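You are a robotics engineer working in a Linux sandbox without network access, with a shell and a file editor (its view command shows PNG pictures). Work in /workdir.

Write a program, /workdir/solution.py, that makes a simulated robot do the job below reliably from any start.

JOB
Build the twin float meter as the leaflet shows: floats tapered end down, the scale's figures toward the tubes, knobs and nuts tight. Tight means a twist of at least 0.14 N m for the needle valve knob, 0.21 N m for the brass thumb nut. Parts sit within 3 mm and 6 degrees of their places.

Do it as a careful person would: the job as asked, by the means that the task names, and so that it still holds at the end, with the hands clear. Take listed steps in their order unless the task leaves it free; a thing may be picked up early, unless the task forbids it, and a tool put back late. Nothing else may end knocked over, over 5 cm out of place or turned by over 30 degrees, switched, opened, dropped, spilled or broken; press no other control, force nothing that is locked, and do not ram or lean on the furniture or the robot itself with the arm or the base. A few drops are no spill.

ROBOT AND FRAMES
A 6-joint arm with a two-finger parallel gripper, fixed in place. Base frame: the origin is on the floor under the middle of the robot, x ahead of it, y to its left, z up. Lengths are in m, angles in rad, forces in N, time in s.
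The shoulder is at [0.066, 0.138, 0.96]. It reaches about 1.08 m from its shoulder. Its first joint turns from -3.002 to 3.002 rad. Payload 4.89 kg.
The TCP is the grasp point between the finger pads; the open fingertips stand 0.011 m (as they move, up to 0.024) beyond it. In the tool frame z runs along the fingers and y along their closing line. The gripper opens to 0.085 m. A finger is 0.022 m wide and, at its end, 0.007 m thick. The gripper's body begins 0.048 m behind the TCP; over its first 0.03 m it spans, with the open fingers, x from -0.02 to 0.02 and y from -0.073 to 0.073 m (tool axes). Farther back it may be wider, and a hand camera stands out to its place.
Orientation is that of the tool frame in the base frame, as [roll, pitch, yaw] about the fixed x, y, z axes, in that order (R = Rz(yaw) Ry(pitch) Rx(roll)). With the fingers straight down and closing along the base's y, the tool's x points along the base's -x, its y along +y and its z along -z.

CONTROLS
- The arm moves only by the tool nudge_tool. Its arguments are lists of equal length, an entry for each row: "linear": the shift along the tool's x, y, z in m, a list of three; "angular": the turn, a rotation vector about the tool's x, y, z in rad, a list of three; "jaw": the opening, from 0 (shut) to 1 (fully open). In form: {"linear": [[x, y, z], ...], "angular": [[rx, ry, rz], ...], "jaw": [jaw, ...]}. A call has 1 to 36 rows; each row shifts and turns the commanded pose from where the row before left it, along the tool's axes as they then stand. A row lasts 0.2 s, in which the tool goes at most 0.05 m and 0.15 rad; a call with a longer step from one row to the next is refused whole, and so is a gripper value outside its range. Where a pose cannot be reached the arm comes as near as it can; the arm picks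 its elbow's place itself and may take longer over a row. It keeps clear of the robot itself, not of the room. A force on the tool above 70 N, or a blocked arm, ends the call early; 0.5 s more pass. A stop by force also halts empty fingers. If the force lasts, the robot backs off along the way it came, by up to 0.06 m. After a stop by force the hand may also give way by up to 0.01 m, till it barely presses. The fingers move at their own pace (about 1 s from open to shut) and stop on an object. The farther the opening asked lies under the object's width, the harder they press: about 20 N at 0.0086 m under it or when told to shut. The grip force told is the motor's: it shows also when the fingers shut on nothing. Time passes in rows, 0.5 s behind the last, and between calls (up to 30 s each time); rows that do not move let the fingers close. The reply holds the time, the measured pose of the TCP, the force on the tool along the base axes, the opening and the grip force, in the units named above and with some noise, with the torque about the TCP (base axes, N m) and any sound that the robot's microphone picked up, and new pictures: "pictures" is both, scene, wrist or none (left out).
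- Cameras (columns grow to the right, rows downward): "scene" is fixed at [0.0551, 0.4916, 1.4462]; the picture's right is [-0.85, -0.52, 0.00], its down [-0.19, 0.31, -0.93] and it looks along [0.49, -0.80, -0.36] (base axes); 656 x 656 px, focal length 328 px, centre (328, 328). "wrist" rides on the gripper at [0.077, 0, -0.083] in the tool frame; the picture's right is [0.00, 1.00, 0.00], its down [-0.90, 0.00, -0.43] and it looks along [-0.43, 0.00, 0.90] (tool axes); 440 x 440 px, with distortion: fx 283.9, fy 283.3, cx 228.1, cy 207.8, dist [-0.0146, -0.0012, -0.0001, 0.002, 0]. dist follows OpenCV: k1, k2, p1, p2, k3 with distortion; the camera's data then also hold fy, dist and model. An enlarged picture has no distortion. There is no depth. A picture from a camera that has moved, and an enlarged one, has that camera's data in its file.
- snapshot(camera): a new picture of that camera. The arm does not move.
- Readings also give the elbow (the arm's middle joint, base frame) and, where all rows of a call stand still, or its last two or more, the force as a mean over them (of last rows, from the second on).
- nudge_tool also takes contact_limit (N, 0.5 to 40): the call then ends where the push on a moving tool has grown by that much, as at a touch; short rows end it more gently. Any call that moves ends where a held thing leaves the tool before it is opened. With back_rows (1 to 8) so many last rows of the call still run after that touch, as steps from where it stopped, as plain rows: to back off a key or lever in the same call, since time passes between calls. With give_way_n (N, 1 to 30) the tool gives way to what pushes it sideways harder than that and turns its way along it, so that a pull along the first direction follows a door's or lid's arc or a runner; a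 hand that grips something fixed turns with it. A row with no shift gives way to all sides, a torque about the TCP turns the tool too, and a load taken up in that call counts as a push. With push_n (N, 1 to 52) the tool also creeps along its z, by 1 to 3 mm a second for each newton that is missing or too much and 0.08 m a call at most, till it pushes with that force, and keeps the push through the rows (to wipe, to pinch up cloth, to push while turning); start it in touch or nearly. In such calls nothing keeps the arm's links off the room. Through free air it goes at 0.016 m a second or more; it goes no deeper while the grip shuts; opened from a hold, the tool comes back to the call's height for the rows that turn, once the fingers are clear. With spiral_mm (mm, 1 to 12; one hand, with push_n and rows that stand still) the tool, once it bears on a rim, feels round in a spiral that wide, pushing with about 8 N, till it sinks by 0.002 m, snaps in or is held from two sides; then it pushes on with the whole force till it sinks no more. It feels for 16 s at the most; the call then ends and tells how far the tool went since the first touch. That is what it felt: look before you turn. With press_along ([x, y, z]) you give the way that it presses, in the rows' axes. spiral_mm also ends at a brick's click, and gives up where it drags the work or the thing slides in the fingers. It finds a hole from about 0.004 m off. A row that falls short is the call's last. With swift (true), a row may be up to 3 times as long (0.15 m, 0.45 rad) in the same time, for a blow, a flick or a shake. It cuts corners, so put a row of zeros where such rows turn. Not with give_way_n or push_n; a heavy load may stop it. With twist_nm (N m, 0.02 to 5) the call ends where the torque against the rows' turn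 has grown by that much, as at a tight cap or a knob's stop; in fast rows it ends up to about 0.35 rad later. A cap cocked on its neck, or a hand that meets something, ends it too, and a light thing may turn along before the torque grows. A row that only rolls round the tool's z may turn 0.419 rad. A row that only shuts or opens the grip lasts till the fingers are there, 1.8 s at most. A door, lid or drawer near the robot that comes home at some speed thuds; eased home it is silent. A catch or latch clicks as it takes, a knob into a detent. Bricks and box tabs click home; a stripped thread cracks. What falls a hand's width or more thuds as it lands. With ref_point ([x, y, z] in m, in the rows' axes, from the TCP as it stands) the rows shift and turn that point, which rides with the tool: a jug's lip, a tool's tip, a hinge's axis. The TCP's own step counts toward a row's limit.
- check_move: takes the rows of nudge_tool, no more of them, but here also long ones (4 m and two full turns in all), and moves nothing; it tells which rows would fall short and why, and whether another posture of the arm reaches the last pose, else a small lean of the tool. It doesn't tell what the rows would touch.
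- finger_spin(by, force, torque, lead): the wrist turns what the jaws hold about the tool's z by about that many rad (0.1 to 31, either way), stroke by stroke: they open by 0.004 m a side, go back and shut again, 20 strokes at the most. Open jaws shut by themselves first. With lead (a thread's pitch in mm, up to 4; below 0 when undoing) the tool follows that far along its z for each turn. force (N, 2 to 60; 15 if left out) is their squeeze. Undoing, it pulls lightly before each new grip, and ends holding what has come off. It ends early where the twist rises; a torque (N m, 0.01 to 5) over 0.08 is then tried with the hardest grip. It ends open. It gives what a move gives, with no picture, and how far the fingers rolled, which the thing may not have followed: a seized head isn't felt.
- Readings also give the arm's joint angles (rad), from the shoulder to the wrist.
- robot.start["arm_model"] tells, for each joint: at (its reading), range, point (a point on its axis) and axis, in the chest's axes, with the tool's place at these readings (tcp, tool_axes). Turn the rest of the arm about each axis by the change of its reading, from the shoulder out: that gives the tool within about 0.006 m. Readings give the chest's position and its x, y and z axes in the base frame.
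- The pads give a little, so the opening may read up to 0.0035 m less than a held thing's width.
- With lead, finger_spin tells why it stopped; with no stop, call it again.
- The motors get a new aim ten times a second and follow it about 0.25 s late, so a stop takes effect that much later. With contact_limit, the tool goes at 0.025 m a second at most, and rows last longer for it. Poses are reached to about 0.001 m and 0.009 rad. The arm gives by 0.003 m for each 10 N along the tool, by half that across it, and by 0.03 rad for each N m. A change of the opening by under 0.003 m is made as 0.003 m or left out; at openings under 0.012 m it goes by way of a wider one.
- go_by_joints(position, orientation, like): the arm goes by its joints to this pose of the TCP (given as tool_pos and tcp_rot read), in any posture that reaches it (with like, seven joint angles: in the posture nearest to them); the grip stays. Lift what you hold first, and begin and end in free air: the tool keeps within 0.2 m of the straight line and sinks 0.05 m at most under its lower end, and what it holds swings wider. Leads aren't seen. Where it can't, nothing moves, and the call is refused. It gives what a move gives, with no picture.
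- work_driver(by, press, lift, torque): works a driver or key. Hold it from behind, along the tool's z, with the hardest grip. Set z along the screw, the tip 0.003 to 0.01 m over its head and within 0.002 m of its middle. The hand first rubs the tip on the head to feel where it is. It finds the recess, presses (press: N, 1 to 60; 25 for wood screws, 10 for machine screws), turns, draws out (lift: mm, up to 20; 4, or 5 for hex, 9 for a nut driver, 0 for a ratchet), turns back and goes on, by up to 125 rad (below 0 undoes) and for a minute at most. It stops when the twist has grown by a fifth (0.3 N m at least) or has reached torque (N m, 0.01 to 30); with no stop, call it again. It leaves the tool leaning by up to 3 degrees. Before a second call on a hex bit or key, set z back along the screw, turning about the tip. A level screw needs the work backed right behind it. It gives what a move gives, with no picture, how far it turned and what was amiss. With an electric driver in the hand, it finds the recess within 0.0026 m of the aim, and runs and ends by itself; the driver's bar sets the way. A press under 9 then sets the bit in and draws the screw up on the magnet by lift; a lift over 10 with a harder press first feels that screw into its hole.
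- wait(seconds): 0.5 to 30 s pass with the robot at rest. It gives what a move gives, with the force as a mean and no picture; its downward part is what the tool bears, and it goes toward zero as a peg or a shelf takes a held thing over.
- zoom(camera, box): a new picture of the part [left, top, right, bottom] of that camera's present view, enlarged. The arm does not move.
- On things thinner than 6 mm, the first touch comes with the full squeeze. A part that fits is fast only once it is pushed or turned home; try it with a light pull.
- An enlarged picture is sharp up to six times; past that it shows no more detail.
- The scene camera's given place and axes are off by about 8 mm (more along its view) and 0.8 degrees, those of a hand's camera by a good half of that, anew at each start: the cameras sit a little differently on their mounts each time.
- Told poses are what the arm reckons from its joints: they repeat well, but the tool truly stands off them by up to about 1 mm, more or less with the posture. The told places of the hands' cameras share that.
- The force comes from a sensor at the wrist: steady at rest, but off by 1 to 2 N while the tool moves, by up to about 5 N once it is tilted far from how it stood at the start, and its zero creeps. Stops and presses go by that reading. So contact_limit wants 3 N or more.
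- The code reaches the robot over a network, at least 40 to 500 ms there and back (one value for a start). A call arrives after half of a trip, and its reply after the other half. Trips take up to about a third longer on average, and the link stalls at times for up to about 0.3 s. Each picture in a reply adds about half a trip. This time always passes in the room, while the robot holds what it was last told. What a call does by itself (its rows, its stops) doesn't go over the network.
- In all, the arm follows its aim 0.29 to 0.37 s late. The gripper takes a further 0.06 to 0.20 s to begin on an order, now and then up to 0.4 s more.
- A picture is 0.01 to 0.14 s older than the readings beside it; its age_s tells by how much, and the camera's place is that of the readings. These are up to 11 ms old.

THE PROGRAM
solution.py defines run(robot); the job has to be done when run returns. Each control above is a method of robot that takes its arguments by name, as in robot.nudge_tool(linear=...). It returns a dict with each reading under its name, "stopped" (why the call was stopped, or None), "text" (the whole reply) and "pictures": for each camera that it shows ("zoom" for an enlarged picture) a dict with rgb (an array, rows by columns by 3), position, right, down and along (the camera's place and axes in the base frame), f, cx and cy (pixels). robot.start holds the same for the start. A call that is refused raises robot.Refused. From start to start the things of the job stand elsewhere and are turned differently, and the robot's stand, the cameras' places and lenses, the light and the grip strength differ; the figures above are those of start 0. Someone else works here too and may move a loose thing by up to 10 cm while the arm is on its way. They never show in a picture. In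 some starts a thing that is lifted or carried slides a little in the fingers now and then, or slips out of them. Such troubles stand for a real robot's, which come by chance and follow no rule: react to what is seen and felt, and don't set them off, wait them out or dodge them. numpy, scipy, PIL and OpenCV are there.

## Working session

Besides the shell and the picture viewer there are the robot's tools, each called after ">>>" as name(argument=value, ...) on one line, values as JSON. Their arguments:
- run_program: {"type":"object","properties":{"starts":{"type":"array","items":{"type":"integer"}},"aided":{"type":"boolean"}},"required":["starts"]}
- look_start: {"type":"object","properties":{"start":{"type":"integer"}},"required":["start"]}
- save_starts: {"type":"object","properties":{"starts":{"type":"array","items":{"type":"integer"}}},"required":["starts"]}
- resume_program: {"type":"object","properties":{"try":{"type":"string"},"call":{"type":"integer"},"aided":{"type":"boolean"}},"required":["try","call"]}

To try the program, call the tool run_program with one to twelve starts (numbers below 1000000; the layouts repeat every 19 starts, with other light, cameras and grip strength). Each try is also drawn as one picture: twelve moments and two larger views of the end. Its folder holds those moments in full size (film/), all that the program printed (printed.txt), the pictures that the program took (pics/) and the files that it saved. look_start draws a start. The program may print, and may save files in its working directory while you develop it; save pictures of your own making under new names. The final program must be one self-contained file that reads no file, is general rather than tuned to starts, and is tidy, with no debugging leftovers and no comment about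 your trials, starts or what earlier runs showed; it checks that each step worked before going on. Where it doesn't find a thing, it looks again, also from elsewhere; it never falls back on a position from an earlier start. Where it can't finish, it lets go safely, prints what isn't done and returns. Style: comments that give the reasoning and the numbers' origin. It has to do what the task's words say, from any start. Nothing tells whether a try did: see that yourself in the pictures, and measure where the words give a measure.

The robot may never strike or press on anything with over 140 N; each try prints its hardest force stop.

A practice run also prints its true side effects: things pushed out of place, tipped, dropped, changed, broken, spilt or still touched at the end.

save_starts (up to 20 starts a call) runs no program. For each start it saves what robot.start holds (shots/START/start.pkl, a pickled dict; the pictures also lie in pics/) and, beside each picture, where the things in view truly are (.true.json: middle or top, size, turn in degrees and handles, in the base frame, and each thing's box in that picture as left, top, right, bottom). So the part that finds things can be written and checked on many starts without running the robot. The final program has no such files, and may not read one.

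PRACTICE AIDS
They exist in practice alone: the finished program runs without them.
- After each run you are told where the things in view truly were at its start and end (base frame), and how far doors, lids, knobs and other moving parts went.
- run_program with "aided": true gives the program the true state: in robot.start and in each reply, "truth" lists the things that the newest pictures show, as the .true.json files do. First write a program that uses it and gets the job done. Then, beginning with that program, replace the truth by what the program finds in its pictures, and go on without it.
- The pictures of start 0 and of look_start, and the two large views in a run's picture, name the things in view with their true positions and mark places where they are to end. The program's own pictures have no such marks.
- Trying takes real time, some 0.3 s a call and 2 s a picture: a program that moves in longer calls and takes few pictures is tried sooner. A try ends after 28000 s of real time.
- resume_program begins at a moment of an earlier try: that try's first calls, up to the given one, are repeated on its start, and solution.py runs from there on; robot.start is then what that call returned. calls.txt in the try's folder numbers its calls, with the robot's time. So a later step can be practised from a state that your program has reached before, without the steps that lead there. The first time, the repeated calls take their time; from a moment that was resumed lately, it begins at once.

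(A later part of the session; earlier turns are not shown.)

>>> run_program(starts=[0,2,3,4,7,10], aided=true)

```text
start 0: the program ran to its end; ended at 5081 s after 1215 calls; force stops 0; side effects: none; picture: runs/014_start0/film.png
truly, at the start (base frame, m): wide tube bush middle [0.824, -0.324, 0.753], turned -43.0 degrees; wide sight tube middle [0.701, -0.156, 0.794], turned 0.0 degrees; wide float middle [0.672, -0.248, 0.755], turned 132.0 degrees; wide float stop middle [0.75, -0.393, 0.754], turned -154.0 degrees; narrow tube bush middle [0.682, -0.331, 0.753], turned -125.0 degrees; narrow sight tube middle [0.771, -0.345, 0.794], turned -135.0 degrees; narrow float stop middle [0.589, -0.301, 0.75], turned -111.0 degrees; scale plate middle [0.489, -0.708, 0.796], turned -134.0 degrees; splash guard middle [0.449, -0.669, 0.796], turned -134.0 degrees; head block middle [0.362, -0.606, 0.752], turned -36.0 degrees; needle valve knob middle [0.362, -0.686, 0.759], turned -112.0 degrees; brass thumb nut middle [0.541, -0.615, 0.751], turned 137.0 degrees; needle valve knob middle [0.457, -0.547, 0.759], turned 48.0 degrees; brass thumb nut middle [0.286, -0.666, 0.752], turned 123.0 degrees
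truly, at the end (base frame, m): wide tube bush middle [0.622, -0.469, 0.781], turned -42.0 degrees; wide sight tube middle [0.622, -0.47, 0.83], turned -101.0 degrees; wide float middle [0.622, -0.469, 0.791], turned 67.0 degrees; wide float stop middle [0.621, -0.47, 0.883], turned 132.0 degrees; narrow tube bush middle [0.591, -0.498, 0.781], turned 117.0 degrees; narrow sight tube middle [0.591, -0.498, 0.83], turned 132.0 degrees; narrow float middle [0.591, -0.499, 0.791], turned 87.0 degrees; narrow float stop middle [0.591, -0.499, 0.882], turned 81.0 degrees; scale plate middle [0.625, -0.502, 0.816], turned -138.0 degrees; splash guard middle [0.589, -0.464, 0.816], turned -138.0 degrees; head block middle [0.607, -0.483, 0.904], turned -138.0 degrees; needle valve knob middle [0.546, -0.467, 0.796], turned -88.0 degrees; brass thumb nut middle [0.647, -0.447, 0.914], turned -89.0 degrees; needle valve knob middle [0.597, -0.421, 0.796], turned 49.0 degrees; brass thumb nut middle [0.286, -0.666, 0.752], turned 123.0 degrees; tube parts tray middle [0.74, -0.257, 0.748], turned -135.0 degrees
head block: it slipped out of the fingers
brass thumb nut: it doesn't get tight
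brass thumb nut: it doesn't get tight
brass thumb nut: it doesn't get tight
brass thumb nut: it doesn't get tight
brass thumb nut: it doesn't get tight
brass thumb nut: it doesn't get tight
brass thumb nut: it doesn't get tight
brass thumb nut: it doesn't get tight
brass thumb nut: it doesn't get tight
brass thumb nut: it doesn't get tight
brass thumb nut: it doesn't get tight
brass thumb nut: it doesn't get tight
Stopped: it doesn't get tight.
Not done: brass thumb nut, brass thumb nut

start 2: the program ran to its end; ended at 1936 s after 691 calls; force stops 0; side effects: none; picture: runs/014_start2/film.png
truly, at the start (base frame, m): wide tube bush middle [0.664, -0.258, 0.753], turned 81.0 degrees; wide sight tube middle [0.828, -0.076, 0.79], turned 134.0 degrees; wide float middle [0.617, -0.19, 0.755], turned -134.0 degrees; wide float stop middle [0.481, -0.125, 0.75], turned -42.0 degrees; narrow tube bush middle [0.865, -0.126, 0.749], turned 31.0 degrees; narrow sight tube middle [0.701, -0.203, 0.794], turned -135.0 degrees; narrow float middle [0.61, -0.243, 0.751], turned 116.0 degrees; narrow float stop middle [0.67, -0.168, 0.754], turned -32.0 degrees; scale plate middle [0.393, -0.548, 0.796], turned -135.0 degrees; splash guard middle [0.353, -0.508, 0.796], turned -135.0 degrees; head block middle [0.334, -0.409, 0.752], turned 74.0 degrees; needle valve knob middle [0.416, -0.442, 0.759], turned -8.0 degrees; brass thumb nut middle [0.172, -0.423, 0.75], turned 17.0 degrees; needle valve knob middle [0.243, -0.604, 0.753], turned -48.0 degrees; brass thumb nut middle [0.249, -0.331, 0.748], turned -134.0 degrees; float meter base middle [0.527, -0.336, 0.832], turned -135.0 degrees
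truly, at the end (base frame, m): wide tube bush middle [0.547, -0.327, 0.781], turned 170.0 degrees; wide sight tube middle [0.538, -0.334, 0.831], turned 28.0 degrees; wide float middle [0.545, -0.328, 0.792], turned 167.0 degrees; wide float stop middle [0.527, -0.342, 0.881], turned -64.0 degrees; narrow tube bush middle [0.515, -0.357, 0.781], turned -25.0 degrees; narrow sight tube middle [0.513, -0.36, 0.831], turned 125.0 degrees; narrow float middle [0.515, -0.357, 0.792], turned 99.0 degrees; narrow float stop middle [0.51, -0.363, 0.882], turned -119.0 degrees; scale plate middle [0.549, -0.361, 0.816], turned -136.0 degrees; splash guard middle [0.512, -0.323, 0.816], turned -136.0 degrees; head block middle [0.53, -0.343, 0.902], turned 44.0 degrees; needle valve knob middle [0.517, -0.281, 0.796], turned 22.0 degrees; brass thumb nut middle [0.492, -0.38, 0.92], turned -155.0 degrees; needle valve knob middle [0.469, -0.328, 0.796], turned 91.0 degrees; brass thumb nut middle [0.569, -0.305, 0.916], turned 79.0 degrees; float meter base middle [0.525, -0.337, 0.832], turned -136.0 degrees
brass thumb nut: it isn't seen in its place
brass thumb nut: it isn't seen in its place

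start 3: the program ran to its end; ended at 1830 s after 761 calls; force stops 0; side effects: none; picture: runs/014_start3/film.png
truly, at the start (base frame, m): wide tube bush middle [0.622, -0.236, 0.753], turned 88.0 degrees; wide sight tube middle [0.702, -0.258, 0.79], turned -50.0 degrees; wide float middle [0.678, -0.152, 0.755], turned 65.0 degrees; wide float stop middle [0.513, -0.104, 0.754], turned 45.0 degrees; narrow tube bush middle [0.596, -0.106, 0.753], turned 84.0 degrees; narrow sight tube middle [0.677, -0.199, 0.794], turned -138.0 degrees; narrow float middle [0.851, -0.132, 0.751], turned 41.0 degrees; narrow float stop middle [0.826, -0.1, 0.75], turned -36.0 degrees; scale plate middle [0.39, -0.555, 0.796], turned -135.0 degrees; splash guard middle [0.35, -0.516, 0.796], turned -135.0 degrees; head block middle [0.303, -0.47, 0.752], turned -135.0 degrees; needle valve knob middle [0.468, -0.532, 0.749], turned 53.0 degrees; brass thumb nut middle [0.146, -0.434, 0.748], turned -15.0 degrees; needle valve knob middle [0.294, -0.591, 0.759], turned -47.0 degrees; brass thumb nut middle [0.409, -0.474, 0.751], turned 71.0 degrees; tube parts tray middle [0.65, -0.11, 0.748], turned -138.0 degrees
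truly, at the end (base frame, m): wide tube bush middle [0.548, -0.326, 0.781], turned -18.0 degrees; wide sight tube middle [0.548, -0.326, 0.83], turned -129.0 degrees; wide float middle [0.549, -0.327, 0.791], turned 162.0 degrees; wide float stop middle [0.548, -0.326, 0.882], turned -24.0 degrees; narrow tube bush middle [0.516, -0.357, 0.781], turned 24.0 degrees; narrow sight tube middle [0.516, -0.357, 0.83], turned 122.0 degrees; narrow float middle [0.515, -0.357, 0.791], turned -33.0 degrees; narrow float stop middle [0.516, -0.358, 0.882], turned -122.0 degrees; scale plate middle [0.55, -0.36, 0.816], turned -135.0 degrees; splash guard middle [0.35, -0.516, 0.796], turned -135.0 degrees; head block middle [0.303, -0.47, 0.752], turned -135.0 degrees; needle valve knob middle [0.519, -0.28, 0.796], turned 58.0 degrees; brass thumb nut middle [0.146, -0.434, 0.748], turned -15.0 degrees; needle valve knob middle [0.471, -0.328, 0.796], turned 48.0 degrees; brass thumb nut middle [0.409, -0.474, 0.751], turned 71.0 degrees; float meter base middle [0.527, -0.336, 0.832], turned -135.0 degrees
wide float: the arm was stopped on its way: stopped in row 15: the held thing left the tool; the commanded pose is now the measured one
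wide float: the fingers met something on the way down
wide float: the fingers met something on the way down
wide float: the fingers met something on the way down
wide float: the fingers met something on the way down
scale plate: it isn't seen in its place
Stopped: it wasn't found.
Not done: scale plate, splash guard, head block, brass thumb nut, brass thumb nut

start 4: the program ran to its end; ended at 2096 s after 821 calls; force stops 0; side effects: none; picture: runs/014_start4/film.png
truly, at the start (base frame, m): wide tube bush middle [0.848, -0.231, 0.753], turned 89.0 degrees; wide sight tube middle [0.742, -0.119, 0.79], turned -21.0 degrees; wide float middle [0.807, -0.18, 0.755], turned 117.0 degrees; wide float stop middle [0.853, -0.009, 0.75], turned -44.0 degrees; narrow tube bush middle [0.919, -0.211, 0.753], turned 101.0 degrees; narrow sight tube middle [0.913, -0.274, 0.794], turned -135.0 degrees; narrow float middle [0.964, -0.272, 0.755], turned 22.0 degrees; narrow float stop middle [0.84, -0.363, 0.751], turned 139.0 degrees; scale plate middle [0.554, -0.614, 0.796], turned -143.0 degrees; splash guard middle [0.52, -0.569, 0.796], turned -143.0 degrees; head block middle [0.476, -0.555, 0.752], turned -147.0 degrees; needle valve knob middle [0.435, -0.502, 0.759], turned -116.0 degrees; brass thumb nut middle [0.623, -0.539, 0.751], turned 78.0 degrees; needle valve knob middle [0.496, -0.699, 0.755], turned 5.0 degrees; brass thumb nut middle [0.549, -0.479, 0.751], turned -43.0 degrees
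truly, at the end (base frame, m): wide tube bush middle [0.76, -0.396, 0.781], turned 104.0 degrees; wide sight tube middle [0.76, -0.396, 0.83], turned 42.0 degrees; wide float middle [0.759, -0.396, 0.791], turned -167.0 degrees; wide float stop middle [0.76, -0.396, 0.882], turned 14.0 degrees; narrow tube bush middle [0.729, -0.428, 0.781], turned -129.0 degrees; narrow sight tube middle [0.729, -0.428, 0.83], turned 123.0 degrees; narrow float middle [0.729, -0.427, 0.792], turned -44.0 degrees; narrow float stop middle [0.729, -0.427, 0.882], turned -124.0 degrees; scale plate middle [0.55, -0.616, 0.796], turned -143.0 degrees; splash guard middle [0.517, -0.57, 0.796], turned -143.0 degrees; head block middle [0.473, -0.556, 0.752], turned -148.0 degrees; needle valve knob middle [0.731, -0.351, 0.796], turned -118.0 degrees; brass thumb nut middle [0.62, -0.541, 0.751], turned 78.0 degrees; needle valve knob middle [0.683, -0.399, 0.796], turned 63.0 degrees; brass thumb nut middle [0.547, -0.481, 0.751], turned -43.0 degrees; float meter base middle [0.739, -0.406, 0.832], turned -135.0 degrees
narrow tube bush: the fingers shut to 0 mm
Stopped: it took too many moves.
Not done: scale plate, splash guard, head block, brass thumb nut, brass thumb nut

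start 7: the program ran to its end; ended at 1698 s after 638 calls; force stops 0; side effects: none; picture: runs/014_start7/film.png
truly, at the start (base frame, m): wide tube bush middle [0.754, -0.254, 0.753], turned 112.0 degrees; wide sight tube middle [0.632, -0.134, 0.794], turned -171.0 degrees; wide float middle [0.741, -0.188, 0.755], turned -160.0 degrees; wide float stop middle [0.527, -0.246, 0.75], turned -62.0 degrees; narrow tube bush middle [0.768, -0.133, 0.753], turned 71.0 degrees; narrow sight tube middle [0.736, -0.309, 0.794], turned -135.0 degrees; narrow float middle [0.744, -0.065, 0.751], turned 133.0 degrees; narrow float stop middle [0.688, -0.227, 0.754], turned 37.0 degrees; scale plate middle [0.421, -0.657, 0.796], turned -136.0 degrees; splash guard middle [0.383, -0.617, 0.796], turned -136.0 degrees; head block middle [0.281, -0.597, 0.752], turned -63.0 degrees; needle valve knob middle [0.41, -0.446, 0.749], turned 61.0 degrees; brass thumb nut middle [0.28, -0.454, 0.75], turned 142.0 degrees; needle valve knob middle [0.458, -0.529, 0.759], turned 51.0 degrees; brass thumb nut middle [0.483, -0.616, 0.752], turned 73.0 degrees; frame parts tray middle [0.35, -0.582, 0.75], turned -136.0 degrees
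truly, at the end (base frame, m): wide tube bush middle [0.581, -0.432, 0.781], turned 169.0 degrees; wide sight tube middle [0.578, -0.438, 0.831], turned 88.0 degrees; wide float middle [0.58, -0.434, 0.791], turned 82.0 degrees; wide float stop middle [0.575, -0.445, 0.882], turned -37.0 degrees; narrow tube bush middle [0.55, -0.461, 0.781], turned 15.0 degrees; narrow sight tube middle [0.55, -0.461, 0.83], turned 134.0 degrees; narrow float middle [0.551, -0.461, 0.792], turned 116.0 degrees; narrow float stop middle [0.55, -0.462, 0.882], turned -50.0 degrees; scale plate middle [0.583, -0.465, 0.816], turned -136.0 degrees; splash guard middle [0.547, -0.427, 0.816], turned -136.0 degrees; head block middle [0.565, -0.446, 0.902], turned -136.0 degrees; needle valve knob middle [0.553, -0.385, 0.796], turned -32.0 degrees; brass thumb nut middle [0.526, -0.484, 0.92], turned 139.0 degrees; needle valve knob middle [0.504, -0.432, 0.796], turned 121.0 degrees; brass thumb nut middle [0.604, -0.409, 0.916], turned 170.0 degrees; float meter base middle [0.56, -0.441, 0.832], turned -136.0 degrees

start 10: the program ran to its end; ended at 2163 s after 773 calls; force stops 0; side effects: none; picture: runs/014_start10/film.png
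truly, at the start (base frame, m): wide tube bush middle [0.65, -0.091, 0.753], turned -177.0 degrees; wide sight tube middle [0.762, -0.269, 0.794], turned -171.0 degrees; wide float middle [0.692, -0.148, 0.755], turned -137.0 degrees; wide float stop middle [0.928, -0.202, 0.75], turned 120.0 degrees; narrow tube bush middle [0.769, -0.189, 0.753], turned -151.0 degrees; narrow sight tube middle [0.792, -0.227, 0.794], turned -128.0 degrees; narrow float middle [0.618, -0.152, 0.75], turned 65.0 degrees; narrow float stop middle [0.809, -0.075, 0.754], turned -59.0 degrees; scale plate middle [0.455, -0.65, 0.796], turned -139.0 degrees; splash guard middle [0.418, -0.607, 0.796], turned -139.0 degrees; head block middle [0.342, -0.549, 0.752], turned 164.0 degrees; brass thumb nut middle [0.388, -0.429, 0.751], turned 104.0 degrees; float meter base middle [0.598, -0.407, 0.832], turned -135.0 degrees; tube parts tray middle [0.75, -0.144, 0.748], turned -128.0 degrees; float meter leaflet middle [0.839, -0.497, 0.873], turned -141.0 degrees; frame parts tray middle [0.386, -0.571, 0.75], turned -139.0 degrees
truly, at the end (base frame, m): wide tube bush middle [0.617, -0.397, 0.781], turned 134.0 degrees; wide sight tube middle [0.608, -0.404, 0.831], turned 72.0 degrees; wide float middle [0.616, -0.399, 0.792], turned 128.0 degrees; wide float stop middle [0.598, -0.411, 0.882], turned 25.0 degrees; narrow tube bush middle [0.586, -0.427, 0.781], turned 114.0 degrees; narrow sight tube middle [0.584, -0.429, 0.83], turned 133.0 degrees; narrow float middle [0.586, -0.427, 0.792], turned 21.0 degrees; narrow float stop middle [0.582, -0.432, 0.882], turned 138.0 degrees; scale plate middle [0.619, -0.431, 0.816], turned -136.0 degrees; splash guard middle [0.583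, -0.393, 0.816], turned -136.0 degrees; head block middle [0.601, -0.412, 0.903], turned 43.0 degrees; needle valve knob middle [0.54, -0.397, 0.796], turned 85.0 degrees; brass thumb nut middle [0.562, -0.449, 0.92], turned 137.0 degrees; needle valve knob middle [0.589, -0.35, 0.796], turned 47.0 degrees; brass thumb nut middle [0.64, -0.375, 0.916], turned -8.0 degrees; float meter base middle [0.595, -0.406, 0.832], turned -136.0 degrees
brass thumb nut: it doesn't get tight
brass thumb nut: a stroke was stopped: stopped in row 10: the held thing left the tool; the commanded pose is now the measured one
```

```bash
cd /workdir; awk '/===== needle/{f=1} /===== wide tube bush/{f=0} f' runs/014_start7/log.txt | cut -c1-200 | grep -v "  lower" | head -70
```

```text
   258  128 ===== needle valve knob
   258  128 plan seat 1.56 grip [10.8, 0.0, 41.7] 30 slant 26
   264  131 hover needle valve knob q1.25 c0.62 s0.00 e0.63 n143 at [111.0, -105.0, 9.0] tilt 56 [-0.3, -0.4, 0.0]
   269  134 shut 25.7 33.7 [ 0.  -1.2  0.9]
   271  136 inhand 0.73 119 [0.74, 0.74, 0.74, 0.31, 0.28] True [0.7, 0.2, 0.0] [ 0.2  0.1 -0.4] gap 25.7
   279  139 inhand 0.72 118 [0.72, 0.72, 0.72, 0.28, 0.32] True [-1.0, -0.3, -0.1] [ 0.1  0.1 -0.1] gap 25.7
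   279  140 base [0.0, 0.6, -0.0] -0.08 0.53 208
   284  143 feel [0.0, 0.0, 0.0] above 0.4 off [-0.7, -0.0, 0.4]
   286  144 start thread [ 1.  -0.3  0.4] [ 0.2  -0.21  0.16]
   295  150 base [-0.1, 0.3, -0.0] 0.34 0.69 122
   295  150 window 0.02 0.58
   302  153 stroke 0.09  [0.2 0.4 2.9] [-0.08 -0.01  0.06] 25.2 33.5 0.58 [0.0, -0.5, 36.1] []
   312  154 stroke 0.36  [ 0.7 -0.1  0.2] [0.   0.02 0.01] 25.7 34.0 0.58 [0.0, -0.7, 36.0] []
   319  155 stroke 0.53  [ 0.2  0.1 -0.1] [-0.03  0.    0.01] 25.7 33.3 0.58 [0.0, -0.7, 35.8] []
   320  156 pull True True [0.0, -0.4, 0.2] [-0.3  0.7 -0.2]
   325  158 stroke 0.62  [ 0.2  0.  -0.5] [-0.01 -0.01  0.02] 26.0 33.7 0.58 [0.0, -0.8, 35.9] []
   335  159 stroke 0.89  [0.6 0.7 0.2] [-0.1   0.03  0.01] 25.7 34.1 0.58 [0.0, -0.7, 35.9] []
   345  160 stroke 1.16  [ 0.4  0.2 -0.2] [-0.07 -0.02  0.  ] 25.7 33.9 0.58 [0.0, -0.6, 36.1] []
   355  161 stroke 1.43  [ 1.1  0.5 -0.4] [-0.1   0.06  0.03] 26.0 33.6 0.58 [0.0, -0.5, 36.1] []
   365  162 stroke 1.69  [0.8 0.3 0. ] [-0.04  0.01  0.01] 25.7 33.6 0.58 [0.0, -0.4, 36.1] []
   375  163 stroke 1.96  [1.2 0.4 0.1] [-0.05  0.08  0.02] 25.7 34.0 0.58 [0.0, -0.4, 36.1] []
   385  164 stroke 2.23  [ 0.4  0.5 -0.3] [-0.08  0.   -0.01] 25.7 34.3 0.58 [0.0, -0.4, 36.0] []
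   395  165 stroke 2.5  [ 0.3 -0.2 -0.2] [ 0.01 -0.03  0.03] 26.0 33.8 0.58 [0.0, -0.5, 36.0] []
   405  166 stroke 2.76  [ 0.5  0.5 -0.1] [-0.08  0.    0.  ] 25.7 33.4 0.58 [0.0, -0.5, 36.0] []
   415  167 stroke 3.03  [ 0.8  0.3 -0.4] [-0.08  0.05  0.02] 25.7 34.1 0.58 [0.0, -0.5, 35.9] []
   425  168 stroke 3.3  [ 0.7  0.6 -0.3] [-0.1   0.05  0.04] 26.0 33.9 0.58 [0.0, -0.5, 35.9] []
   435  169 stroke 3.57  [ 0.5  0.2 -0.4] [-0.05  0.02  0.02] 26.0 33.5 0.58 [0.0, -0.6, 35.9] []
   445  170 stroke 3.83  [ 0.4  0.8 -0.2] [-0.13  0.    0.02] 25.7 33.7 0.58 [0.0, -0.5, 35.9] []
   455  171 stroke 4.1  [ 0.4  0.  -0.7] [-0.01 -0.01  0.04] 25.7 33.7 0.58 [0.0, -0.5, 35.8] []
   465  172 stroke 4.37  [ 0.5  0.4 -0.8] [-0.1  -0.03  0.03] 26.0 33.7 0.58 [0.0, -0.5, 35.8] []
   475  173 stroke 4.63  [ 0.8  0.7 -0.5] [-0.12  0.04  0.02] 25.7 34.2 0.58 [0.0, -0.6, 35.8] []
   485  174 stroke 4.9  [ 0.9  0.2 -0.5] [-0.06  0.06  0.03] 25.7 33.7 0.58 [0.0, -0.6, 35.8] []
   494  175 stroke 5.17  [ 0.8  0.3 -0.6] [-0.08  0.04  0.03] 26.0 34.5 0.58 [0.0, -0.6, 35.7] []
   504  176 stroke 5.44  [ 0.8  0.5 -0.4] [-0.09  0.05  0.02] 26.0 33.7 0.58 [0.0, -0.6, 35.6] []
   514  177 stroke 5.7  [ 0.7  0.6 -0.3] [-0.1   0.02  0.01] 25.7 33.5 0.58 [0.0, -0.5, 35.5] []
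   524  178 stroke 5.97  [ 0.7  0.7 -0.4] [-0.11  0.07  0.3 ] 26.0 33.6 0.57 [0.0, -0.4, 35.6] []
   528  180 stroke 5.97 stopped in row 2: the torque grew by the amount asked; the commanded p [ 0.2  0.2 -0.7] [-0.01  0.05 -0.22] 26.0 33.7 0.04 [-0.2, -0.5, 35.6] []
   532  182 stroke 5.98 stopped in row 3: the torque grew by the amount asked; the commanded p [ 0.4  0.2 -0.5] [-0.06  0.02 -0.21] 26.0 33.6 0.05 [-0.2, -0.4, 35.7] []
   535  185 mounted 1 needle valve knob q1.61 c0.92 s0.00 e0.69 n112 at [-34.0, -45.0, 56.0] tilt 0 [-0.1, -0.1, 0.3]
   540  188 base [0.0, -0.3, 0.0] -0.21 0.48 307
   547  192 mounted 2 needle valve knob q1.57 c0.87 s0.00 e0.70 n240 at [-34.0, -45.0, 56.0] tilt 0 [-0.1, -0.0, -0.0]
   547  192 forced examine -0.0
   547  192 ===== needle valve knob
   547  192 plan seat 0.07 grip [0.0, 0.0, 44.6] 0 slant 0
   555  196 hover needle valve knob q1.63 c0.91 s0.00 e0.72 n112 at [135.0, -12.0, 19.0] tilt 0 [0.5, 0.1, -0.0]
   561  199 shut 25.7 33.6 [ 0.6  0.1 -0.4]
   563  201 inhand 0.8 74 [0.89, 0.89, 0.55, 0.16, 0.57] True [0.1, -0.0, 0.1] [-0.   0.2  0. ] gap 25.7
   573  204 inhand 0.79 75 [0.82, 0.82, 0.55, 0.2, 0.53] True [0.2, 0.4, 0.0] [-0.   0.1 -0. ] gap 25.7
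   573  205 base [-0.3, 0.2, -0.0] 0.05 0.69 78
   577  208 feel [0.0, 0.0, 0.0] above 0.5 off [0.2, -0.0, 0.5]
   579  209 start thread [ 0.8  0.4 -0.7] [-0.07  0.06  0.06]
   585  214 base [-0.2, -0.0, -0.0] 0.02 0.64 111
   585  214 window -0.86 -0.3
   593  217 stroke 0.09  [ 1.   0.9 -0.4] [-0.05  0.04  0.04] 25.7 34.3 -0.3 [0.1, -0.2, 34.7] []
   602  218 stroke 0.36  [ 1.   0.6 -0.6] [-0.05  0.08  0.03] 25.7 34.1 -0.3 [0.3, -0.4, 34.7] []
   609  219 stroke 0.53  [ 0.8  0.6 -0.4] [-0.1   0.06  0.01] 25.7 33.4 -0.3 [0.4, -0.5, 34.8] []
   611  220 pull True True [0.2, -0.2, -0.1] [ 0.6  0.6 -0.4]
   615  222 stroke 0.62  [ 0.7  0.3 -0.4] [-0.06  0.05  0.03] 25.7 33.6 -0.3 [0.3, -0.4, 34.8] []
   626  223 stroke 0.89  [ 0.7  0.  -0.5] [0.   0.04 0.02] 25.7 33.6 -0.3 [0.2, -0.3, 34.8] []
   635  224 stroke 1.16  [ 0.4  0.4 -1. ] [-0.07  0.05  0.02] 25.7 33.5 -0.3 [0.3, -0.4, 35.0] []
   645  225 stroke 1.43  [ 0.7  0.8 -0.7] [-0.1   0.06  0.01] 25.7 33.8 -0.3 [0.3, -0.3, 34.9] []
   655  226 stroke 1.69  [ 0.4  0.3 -0.5] [-0.06  0.02  0.03] 25.7 34.0 -0.3 [0.4, -0.4, 34.8] []
   665  227 stroke 1.96  [ 0.9  0.9 -0.6] [-0.09  0.05  0.  ] 26.0 33.7 -0.3 [-0.1, 0.0, 34.8] []
   676  228 stroke 2.23  [ 0.6  0.7 -0.5] [-0.07  0.04  0.01] 25.7 33.8 -0.3 [0.1, -0.2, 34.8] []
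   686  229 stroke 2.5  [ 0.8  0.6 -0.6] [-0.08  0.1   0.03] 25.7 33.0 -0.3 [0.2, -0.3, 34.8] []
   696  230 stroke 2.76  [ 0.4  0.5 -0.6] [-0.05  0.02  0.  ] 26.0 33.7 -0.3 [0.3, -0.4, 34.9] []
   706  231 stroke 3.03  [ 0.6  0.2 -0.7] [-0.02  0.03 -0.01] 25.7 33.9 -0.3 [0.3, -0.3, 34.9] []
   716  232 stroke 3.3  [ 0.5 -0.1 -0.6] [0.   0.03 0.01] 25.2 33.9 -0.3 [0.4, -0.4, 34.8] []
   726  233 stroke 3.57  [-2.5  0.4  0. ] [-0.03  0.08  0.02] 25.7 33.7 -0.3 [-0.3, 0.2, 34.9] []
   736  234 stroke 3.83  [ 1.1  0.5 -0.6] [-0.05  0.11  0.02] 26.0 34.2 -0.3 [0.1, -0.1, 35.0] []
```

```bash
cd /workdir; awk '/===== head/{f=1} f' runs/014_start7/log.txt | cut -c1-200 | grep -v "  lower"
```

```text
  1326  508 ===== head block
  1326  508 plan seat 0.41 grip [0.0, 0.0, 30.3] 0 slant 0
  1332  511 hover head block q1.45 c0.91 s0.00 e0.54 n105 at [308.0, -89.0, 12.0] tilt 0 [0.2, 0.0, -0.0]
  1338  514 shut 34.0 33.4 [-0.3  0.7 -0.6]
  1340  516 inhand 0.75 57 [0.87, 0.79, 0.87, 0.79, 0.87] False [-0.1, -0.1, 1.4] [-0. -0. -0.] gap 34.0
  1347  519 inhand 0.81 57 [0.87, 0.87, 0.87, 0.87, 0.19] True [-0.3, 0.0, -0.0] [-0.   0.1  0. ] gap 34.0
  1347  520 base [0.1, 0.0, 0.0] -0.02 0.91 38
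  1354  523 feel [0.0, 0.0, 0.0] above -1.6 off [0.1, 0.0, -1.6]
  1358  526 mounted 1 head block q1.29 c0.88 s0.11 e0.52 n91 at [0.0, 8.0, 159.0] tilt 0 [-0.2, -0.0, -1.3]
  1364  529 base [-0.1, 0.5, 0.0] -0.08 0.55 62
  1372  533 mounted 2 head block q1.45 c0.87 s0.00 e0.58 n233 at [0.0, 8.0, 159.0] tilt 0 [0.0, -0.0, -0.7]
  1372  533 forced examine -0.7
  1372  533 ===== brass thumb nut
  1372  533 plan seat 1.11 grip [0.0, 0.0, 32.8] 0 slant 6
  1380  537 hover brass thumb nut q1.66 c0.91 s0.04 e0.79 n136 at [179.0, 68.0, 12.0] tilt 6 [0.1, -0.2, -0.0]
  1385  540 shut 28.1 33.9 [ 0.   0.3 -0.5]
  1387  542 inhand 0.85 100 [0.87, 0.87, 0.87, 0.87, 0.87] True [-0.1, -0.4, 0.0] [ 0.   0.1 -0. ] gap 28.1
  1396  545 inhand 0.91 99 [0.92, 0.92, 0.92, 0.92, 0.92] True [0.5, 0.6, 0.0] [-0.  0.  0.] gap 28.1
  1396  546 base [0.1, 0.1, 0.0] 0.07 0.77 100
  1401  549 feel [0.0, 0.0, 0.0] above -0.4 off [-0.0, 0.1, -0.4]
  1404  550 start thread [ 0.3  0.3 -0.4] [-0.1   0.03  0.03]
  1411  555 base [0.1, -0.2, 0.0] 0.12 0.63 84
  1411  555 window -1.2 1.2
  1420  558 stroke 0.38  [ 1.1 -2.6 -0.2] [-0.15  0.    0.05] 27.5 34.3 1.2 [-0.3, -1.1, 19.4] []
  1425  559 stroke 0.76  [ 0.   0.9 -0.7] [-0.18 -0.03 -0.01] 27.5 33.9 1.2 [0.0, -0.6, 19.0] []
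  1426  560 pull True True [-0.1, -0.1, -0.4] [-0.3  1.  -0.8]
  1434  562 stroke 1.15  [ 0.2  0.8 -0.8] [-0.14 -0.01  0.01] 27.5 33.1 1.2 [-0.1, -0.8, 18.9] []
  1444  563 stroke 1.91  [ 0.1  0.6 -0.8] [-0.11  0.02  0.03] 26.9 34.1 1.2 [0.0, -0.6, 19.8] []
  1454  564 stroke 2.67  [-0.1  1.1 -1. ] [-0.16 -0.06  0.04] 27.2 34.1 1.2 [0.1, -0.6, 19.9] []
  1464  565 stroke 3.44  [ 0.2  0.7 -0.8] [-0.14  0.02  0.  ] 27.5 34.0 1.21 [0.0, -0.6, 19.8] []
  1474  566 stroke 4.2  [ 0.5  0.7 -0.8] [-0.15  0.03 -0.02] 28.1 34.5 1.2 [0.0, -0.7, 19.8] []
  1486  567 stroke 4.97  [0.1 1.1 1. ] [-0.09 -0.05 -0.02] 28.1 33.9 1.2 [-0.2, -0.6, 20.7] []
  1496  568 stroke 5.73  [ 0.4  0.7 -3.1] [-0.15 -0.01 -0.01] 27.5 33.4 1.2 [-0.1, -0.6, 19.0] []
  1508  570 stroke 6.11  [0.3 0.8 1.9] [-0.1  -0.01  0.04] 28.1 34.0 1.2 [-0.2, -0.4, 20.6] []
  1519  572 stroke 6.49  [ 0.4  0.7 -0.7] [-0.13  0.01  0.  ] 27.2 32.8 1.2 [0.0, -0.5, 19.4] []
  1533  574 stroke 6.88  [-0.3  1.2 -3.2] [-0.2  -0.07  0.14] 28.1 33.5 1.2 [-0.1, -0.6, 19.0] []
  1542  576 stroke 7.01 stopped in row 13: the torque grew by the amount asked; the commanded  [ 0.1  0.7 -0.6] [-0.18 -0.03 -0.1 ] 27.2 33.9 -0.33 [0.1, -0.4, 20.6] []
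  1550  578 stroke 7.16 stopped in row 13: the torque grew by the amount asked; the commanded  [ 0.7  0.9 -0.8] [-0.14  0.05 -0.07] 27.2 33.2 -0.3 [0.2, -0.5, 20.4] []
  1554  581 mounted 1 brass thumb nut q1.59 c0.86 s0.00 e0.73 n121 at [-54.0, 8.0, 174.0] tilt 0 [-0.4, -0.0, -1.5]
  1558  584 base [-0.2, -0.1, 0.0] 0.06 0.45 75
  1566  588 mounted 2 brass thumb nut q1.59 c0.84 s0.01 e0.76 n257 at [-54.0, 8.0, 174.0] tilt 0 [-0.1, 0.0, -1.3]
  1566  588 forced examine -1.3
  1566  588 ===== brass thumb nut
  1566  588 plan seat 1.4 grip [-4.0, 0.0, 32.4] 10 slant 16
  1572  591 hover brass thumb nut q1.76 c0.95 s0.01 e0.82 n142 at [208.0, -190.0, 10.0] tilt 26 [0.1, 0.1, -0.0]
  1578  594 shut 27.5 33.7 [-0.2  0.8 -0.4]
  1580  596 inhand 0.78 106 [0.81, 0.81, 0.81, 0.35, 0.81] True [0.2, -0.1, 0.0] [-0.  -0.1 -0. ] gap 27.5
  1586  599 inhand 0.8 106 [0.82, 0.82, 0.82, 0.38, 0.82] True [0.8, 0.1, 0.1] [ 0.  -0.1  0. ] gap 27.5
  1586  600 base [-0.1, 0.1, 0.0] -0.13 0.8 90
  1591  603 feel [0.0, 0.0, 0.0] above 2.7 off [0.1, -0.4, 2.7]
  1593  604 start thread [ 0.7  1.9 -1.8] [-0.22  0.02  0.02]
  1600  609 base [0.2, -0.7, 0.0] -0.0 0.96 31
  1600  609 window -1.2 1.2
  1609  612 stroke 0.38  [ 0.8  0.6 -0.8] [-0.15  0.05  0.  ] 27.5 34.1 1.2 [0.2, -0.0, 19.9] []
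  1614  613 stroke 0.76  [0.1 4.  1.9] [-0.16  0.05  0.05] 27.5 34.1 1.2 [0.6, 0.3, 20.0] []
  1616  614 pull True True [0.5, 0.4, 0.3] [ 0.5  1.3 -1.1]
  1622  616 stroke 1.15  [ 1.4  0.1 -1.1] [-0.05  0.27  0.  ] 27.5 33.5 1.2 [0.3, 0.1, 19.8] []
  1632  617 stroke 1.91  [ 1.2  0.6 -1.1] [-0.12  0.27  0.06] 27.2 33.8 1.2 [0.3, 0.1, 19.7] []
  1642  618 stroke 2.67  [-0.7  0.5 -0.6] [-0.15  0.22  0.1 ] 26.9 34.2 1.2 [-0.4, -0.1, 20.0] []
  1652  619 stroke 3.44  [-6.2 -0.3 -0.9] [-0.12  0.34  0.23] 27.2 33.8 1.2 [-2.0, -1.0, 19.2] []
  1661  621 stroke 3.57 stopped in row 13: the torque grew by the amount asked; the commanded  [ 0.5  1.1 -0.7] [-0.17 -0.07 -0.06] 27.2 33.9 -0.36 [-0.7, 0.4, 19.8] []
  1671  623 stroke 3.81 stopped in row 21: the torque grew by the amount asked; the commanded  [-1.2  2.4 -0.9] [-0.02  0.02 -0.24] 26.9 34.1 0.29 [-2.6, -0.0, 18.8] []
  1675  626 mounted 1 brass thumb nut q1.02 c0.83 s0.10 e0.30 n123 at [55.0, 7.0, 176.0] tilt 0 [-1.2, -0.3, 0.2]
  1679  629 base [-2.5, 0.8, 0.0] -1.04 0.48 63
  1688  633 mounted 2 brass thumb nut q1.49 c0.86 s0.01 e0.65 n279 at [54.0, 8.0, 180.0] tilt 0 [0.1, 0.3, 4.1]
  1688  633 forced examine 4.1
  1691  634 DONE 15 cpu 130
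  1698  638 end wide tube bush [-21.7, 9.1, 41.0] [0.772, 0.79] 0
  1698  638 end wide sight tube [-15.4, 11.4, 91.0] [0.779, 0.883] 7
  1698  638 end wide float [-19.6, 9.9, 51.0] [0.78, 0.803] 0
  1698  638 end wide float stop [-8.3, 14.3, 142.0] [0.87, 0.895] 7
  1698  638 end narrow tube bush [20.8, 8.5, 41.0] [0.772, 0.79] 0
  1698  638 end narrow sight tube [20.8, 8.5, 90.0] [0.78, 0.88] 0
  1698  638 end narrow float [20.0, 9.1, 52.0] [0.78, 0.803] 0
  1698  638 end narrow float stop [21.4, 9.2, 142.0] [0.872, 0.892] 0
  1698  638 end scale plate [-0.2, 34.3, 76.0] [0.764, 0.868] 0
  1698  638 end splash guard [-0.7, -18.1, 76.0] [0.764, 0.868] 0
  1698  638 end head block [-0.5, 8.1, 162.0] [0.891, 0.914] 3
  1698  638 end needle valve knob [-34.2, -44.1, 56.0] [0.781, 0.811] 0
  1698  638 end brass thumb nut [54.0, 8.3, 180.0] [0.912, 0.928] 2
  1698  638 end needle valve knob [33.7, -44.4, 56.0] [0.781, 0.811] 0
  1698  638 end brass thumb nut [-54.2, 8.6, 176.0] [0.907, 0.924] 3
  1698  638 end float meter base [-0.3, 1.0, 92.0] [0.74, 0.924] 0
```

View /workdir/runs/014_start7/film.png

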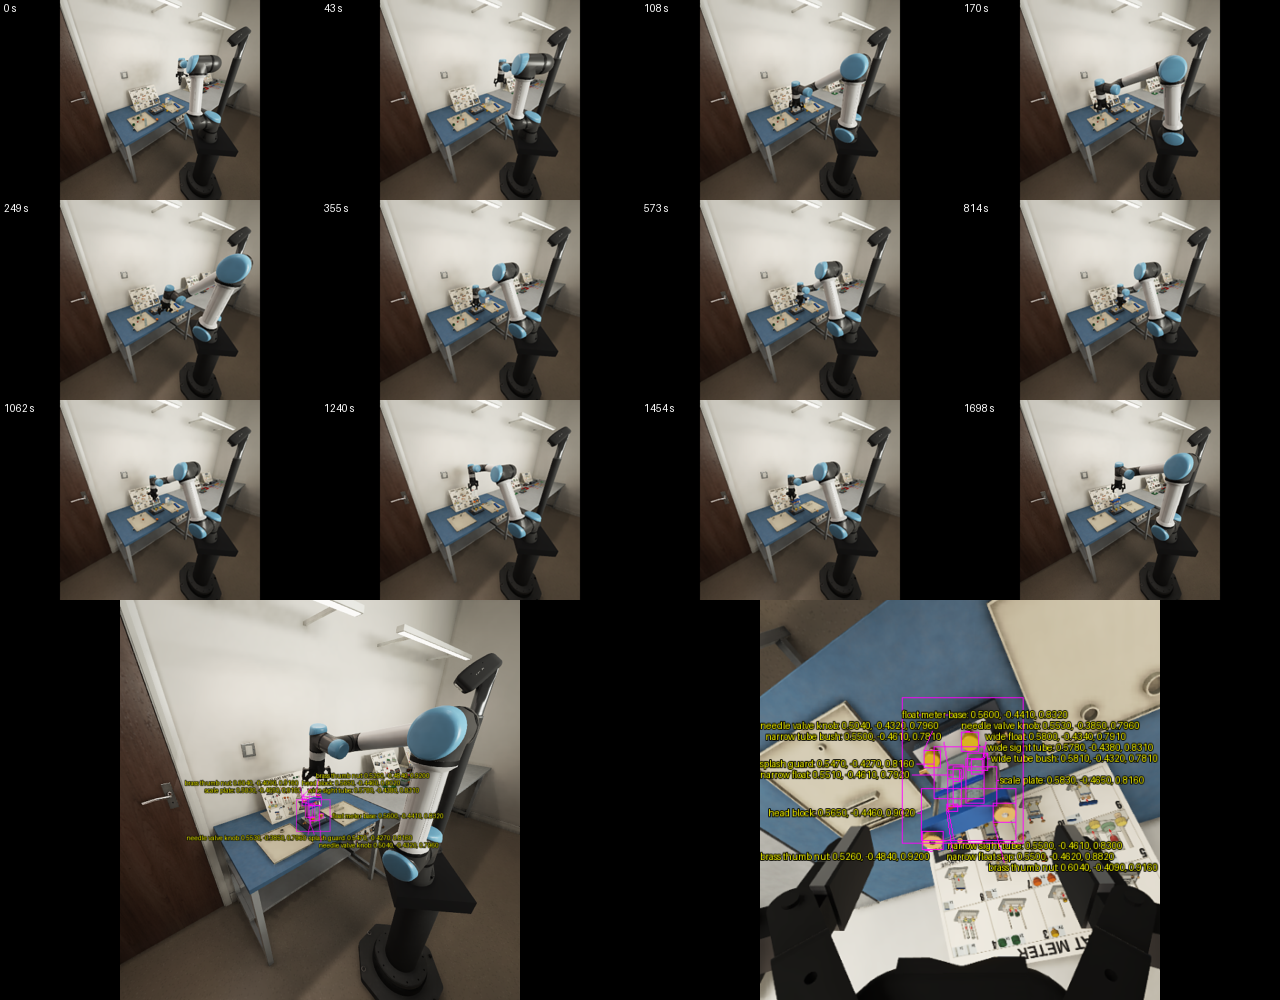

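```bash
cd /workdir; for r in 0 2 3 4 7 10; do ls -l --time-style=full-iso runs/014_start$r/ | awk '{print $7,$9}' | tr '\n' ' '; echo; done; awk '/===== head/{f=1} f' runs/014_start0/log.txt | cut -c1-200 | grep -v "  lower" | sed -n 12,75p
```

```text
  00:00:00.000000000 calls.txt 16:21:46.143626330 events.pkl 16:23:45.151620985 film 00:00:00.000000000 film.png 16:21:46.149359214 log.txt 16:21:46.131050194 pics 16:21:37.021030363 printed.txt 12:44:53.478114456 solution.py 
  00:00:00.000000000 calls.txt 13:32:14.140083143 events.pkl 13:33:04.504080881 film 00:00:00.000000000 film.png 13:32:14.145360595 log.txt 13:32:14.127705617 pics 13:30:05.928088901 printed.txt 12:44:55.111992948 solution.py 
  00:00:00.000000000 calls.txt 13:18:55.640119003 events.pkl 13:19:37.584117119 film 00:00:00.000000000 film.png 13:18:55.645551569 log.txt 13:18:55.629941658 pics 13:18:47.812119354 printed.txt 12:44:54.771570737 solution.py 
  00:00:00.000000000 calls.txt 13:24:17.508104548 events.pkl 13:25:09.608102208 film 00:00:00.000000000 film.png 13:24:17.513211203 log.txt 13:24:17.486815076 pics 13:24:10.108104880 printed.txt 12:45:27.617273339 solution.py 
  00:00:00.000000000 calls.txt 13:25:54.052100212 events.pkl 13:26:38.104098234 film 00:00:00.000000000 film.png 13:25:54.055934097 log.txt 13:25:54.040260446 pics 12:44:56.670828059 printed.txt 12:44:56.100658046 solution.py 
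  00:00:00.000000000 calls.txt 13:38:46.140065539 events.pkl 13:39:45.592062869 film 00:00:00.000000000 film.png 13:38:46.145509861 log.txt 13:38:46.130812760 pics 13:26:51.158488800 printed.txt 12:45:24.290103356 solution.py 
  1377  515 inhand 0.94 57 [0.94, 0.94, 0.94, 0.77, 0.2] True [0.4, 0.1, 0.0] [ 0.  -0.1 -0.1] gap 34.0
  1377  516 base [0.2, -0.1, -0.0] 0.09 0.92 44
  1385  519 feel [0.0, 0.0, 0.0] above 0.1 off [0.0, -0.1, 0.1]
  1389  522 mounted 1 head block q1.57 c0.89 s0.03 e0.71 n91 at [0.0, 8.0, 160.0] tilt 0 [-0.2, -0.1, 0.2]
  1396  525 base [-0.1, -0.2, 0.0] -0.03 0.83 106
  1403  529 mounted 2 head block q1.64 c0.88 s0.00 e0.76 n212 at [0.0, 8.0, 160.0] tilt 0 [0.2, -0.3, 0.5]
  1403  529 forced examine 0.5
  1403  529 ===== brass thumb nut
  1403  529 plan seat 0.6 grip [4.0, 0.0, 31.3] 0 slant 0
  1414  533 hover brass thumb nut q1.69 c0.91 s0.05 e0.83 n135 at [137.0, 57.0, 12.0] tilt 0 [0.6, 0.5, -0.0]
  1420  536 shut 28.1 19.3 [-0.5  0.   0.9]
  1422  538 inhand 0.91 101 [0.91, 0.91, 0.91, 0.91, 0.91] True [-0.1, -0.6, -0.0] [0. 0. 0.] gap 28.1
  1430  541 inhand 0.88 100 [0.91, 0.91, 0.91, 0.91, 0.9] True [-0.3, 0.5, -0.1] [-0.  -0.1 -0. ] gap 28.1
  1430  542 base [0.4, -0.2, 0.0] 0.0 0.9 86
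  1436  545 feel [0.0, 0.0, 0.0] above -0.3 off [0.1, -0.0, -0.3]
  1439  546 start thread [-3.1 -1.8  0.7] [ 0.06 -0.01 -0.01]
  1446  551 base [-0.4, 0.6, 0.0] -0.0 0.72 102
  1446  551 window -1.2 1.2
  1455  554 stroke 0.38  [-0.6 -0.4  0.1] [ 0.08 -0.04 -0.02] 27.6 19.9 1.2 [0.0, -0.2, 18.9] []
  1461  555 stroke 0.76  [-0.5 -0.4 -0.8] [ 0.04 -0.02 -0.03] 27.6 19.5 1.2 [0.2, 0.0, 18.6] []
  1462  556 pull True True [0.1, 0.1, -0.5] [-1.2  0.8  0.6]
  1470  558 stroke 1.15  [-0.4  0.1  0.3] [-0.02 -0.04 -0.03] 27.1 20.2 1.2 [0.2, 0.0, 18.9] []
  1480  559 stroke 1.91  [2.4 1.3 0.5] [ 0.04  0.04 -0.01] 26.8 19.6 1.21 [0.4, 0.4, 18.1] []
  1490  560 stroke 2.67  [-0.2  0.   0.1] [ 0.   -0.05 -0.06] 27.6 19.4 1.2 [0.3, 0.2, 18.3] []
  1500  561 stroke 3.44  [-0.4 -0.1  0.6] [ 0.03 -0.01 -0.05] 27.6 19.6 1.2 [0.2, 0.1, 18.1] []
  1510  562 stroke 4.2  [-0.8  0.2  0.1] [ 0.01 -0.07 -0.05] 28.1 19.7 1.2 [0.2, 0.0, 18.1] []
  1520  563 stroke 4.97  [-0.2  0.4 -0.1] [-0.02  0.01 -0.05] 27.6 20.0 1.2 [0.1, 0.0, 18.4] []
  1531  564 stroke 5.73  [-0.7 -0.3 -1.6] [ 0.04 -0.03 -0.04] 27.1 19.9 1.2 [0.1, -0.1, 17.7] []
  1543  566 stroke 6.11  [0.  0.1 0.7] [-0.03 -0.01 -0.02] 28.1 20.0 1.2 [0.1, 0.1, 18.9] []
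  1554  568 stroke 6.49  [-0.9  0.4  0.6] [-0.03 -0.07 -0.05] 27.1 19.5 1.2 [0.2, 0.2, 17.9] []
  1568  570 stroke 6.88  [-0.3  0.6  1. ] [-0.05  0.03  0.07] 26.8 19.9 1.2 [0.2, 0.1, 18.3] []
  1582  572 stroke 7.26  [-1.   0.   0.6] [-0.1  -0.07  0.17] 27.1 20.1 1.2 [0.2, 0.1, 18.4] []
  1594  574 stroke 7.64  [-3.4 -0.6  0.1] [ 0.02 -0.04  0.04] 27.1 19.8 1.21 [0.2, -0.2, 17.1] []
  1609  576 stroke 8.02  [-0.1  0.8  0.2] [-0.11  0.02  0.03] 27.6 20.1 1.21 [0.2, 0.1, 17.3] []
  1624  578 stroke 8.41  [-0.3  0.2  0.5] [0.   0.02 0.03] 28.1 20.1 1.21 [0.3, 0.1, 17.3] []
  1638  580 stroke 8.79  [0.2 0.  0.7] [-0.05  0.08  0.14] 28.1 19.9 1.21 [0.1, 0.0, 17.0] []
  1652  582 stroke 9.17  [-0.4  0.   3.3] [-0.01  0.03  0.11] 27.6 19.7 1.21 [0.3, -0.1, 19.2] []
  1666  584 stroke 9.56  [2.4 1.5 0.6] [-0.09  0.01  0.14] 27.1 19.6 1.21 [0.2, 0.4, 17.3] []
  1671  586 TROUBLE it doesn't get tight []
  1680  590 base [-0.0, -0.0, 0.0] -0.03 0.82 105
  1687  594 mounted 2 brass thumb nut q1.59 c0.83 s0.03 e0.80 n251 at [-54.0, 8.0, 175.0] tilt 0 [0.1, -0.1, -0.6]
  1692  597 base [0.2, -0.1, 0.0] -0.01 0.86 76
  1692  597 window -1.2 1.2
  1702  600 stroke 0.38  [ 0.9 -0.1  0.8] [-0.12 -0.09 -0.04] 27.6 19.8 1.2 [0.1, -0.2, 19.5] []
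  1707  601 stroke 0.76  [1.2 0.7 0.8] [ 0.   -0.01  0.02] 28.1 19.6 1.2 [0.1, -0.4, 19.4] []
  1708  602 pull True True [0.1, -0.2, -0.1] [-0.6  0.4  0.4]
  1715  604 stroke 1.15  [1.8 0.6 1. ] [-0.08 -0.09  0.04] 28.1 19.7 1.2 [0.2, -0.4, 19.6] []
  1726  605 stroke 1.91  [-0.5 -1.1  0.8] [-0.08 -0.02  0.04] 28.1 20.0 1.2 [0.4, -0.4, 19.9] []
  1736  606 stroke 2.67  [ 3.8 -0.8  0.7] [-0.04 -0.06  0.13] 28.1 20.0 1.2 [0.5, -0.6, 20.0] []
  1750  608 stroke 3.06  [-0.4  0.4  0.8] [-0.05  0.    0.12] 28.1 20.1 1.2 [0.7, -0.5, 19.7] []
  1763  610 stroke 3.44  [-0.4  0.5  1. ] [-0.04  0.01  0.14] 28.1 19.5 1.2 [0.7, -0.4, 19.4] []
  1777  612 stroke 3.82  [-0.8  0.8  1.4] [-0.02  0.    0.13] 27.6 20.3 1.2 [0.7, -0.5, 19.4] []
  1790  614 stroke 4.2  [-0.3 -0.1  0.4] [-0.03 -0.03  0.15] 27.6 19.6 1.21 [0.7, -0.4, 19.4] []
  1804  616 stroke 4.59  [0.  0.8 0.9] [-0.04  0.07  0.16] 27.6 19.7 1.2 [0.7, -0.5, 19.4] []
  1818  618 stroke 4.97  [-0.6  0.7  0.7] [-0.08  0.    0.18] 27.6 20.0 1.2 [0.7, -0.5, 19.4] []
  1831  620 stroke 5.35  [0.1 0.4 0.8] [-0.04  0.01  0.23] 27.6 19.8 1.2 [0.7, -0.5, 19.4] []
  1844  622 stroke 5.73  [ 2.  -1.1  0.8] [-0.11  0.02  0.2 ] 27.1 19.9 1.2 [0.6, -0.5, 19.4] []
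  1858  624 stroke 6.12  [-1.2 -1.6  0.4] [-0.01  0.    0.19] 27.1 20.2 1.2 [0.5, -0.9, 19.4] []
  1871  626 stroke 6.5  [-0.3  0.6  0.8] [-0.1   0.04  0.14] 27.1 19.9 1.2 [0.5, -0.9, 19.8] []
  1883  628 stroke 6.88  [0.  0.6 1.2] [-0.06  0.04  0.15] 26.8 20.2 1.21 [0.6, -0.7, 19.7] []
  1896  630 stroke 7.26  [-0.6  0.7  1. ] [-0.02  0.01 -0.02] 27.1 19.5 1.21 [0.2, -0.9, 19.7] []
  1909  632 stroke 7.65  [-0.7  0.8  1.2] [-0.09 -0.02 -0.03] 27.6 19.4 1.21 [0.5, -0.7, 19.5] []
  1922  634 stroke 8.03  [-0.1  0.2  1.1] [-0.05  0.04 -0.01] 27.6 19.4 1.21 [0.4, -1.0, 19.3] []
  1936  636 stroke 8.41  [0.2 0.7 0.7] [-0.12  0.07  0.01] 27.6 19.8 1.21 [0.4, -0.8, 19.5] []
```

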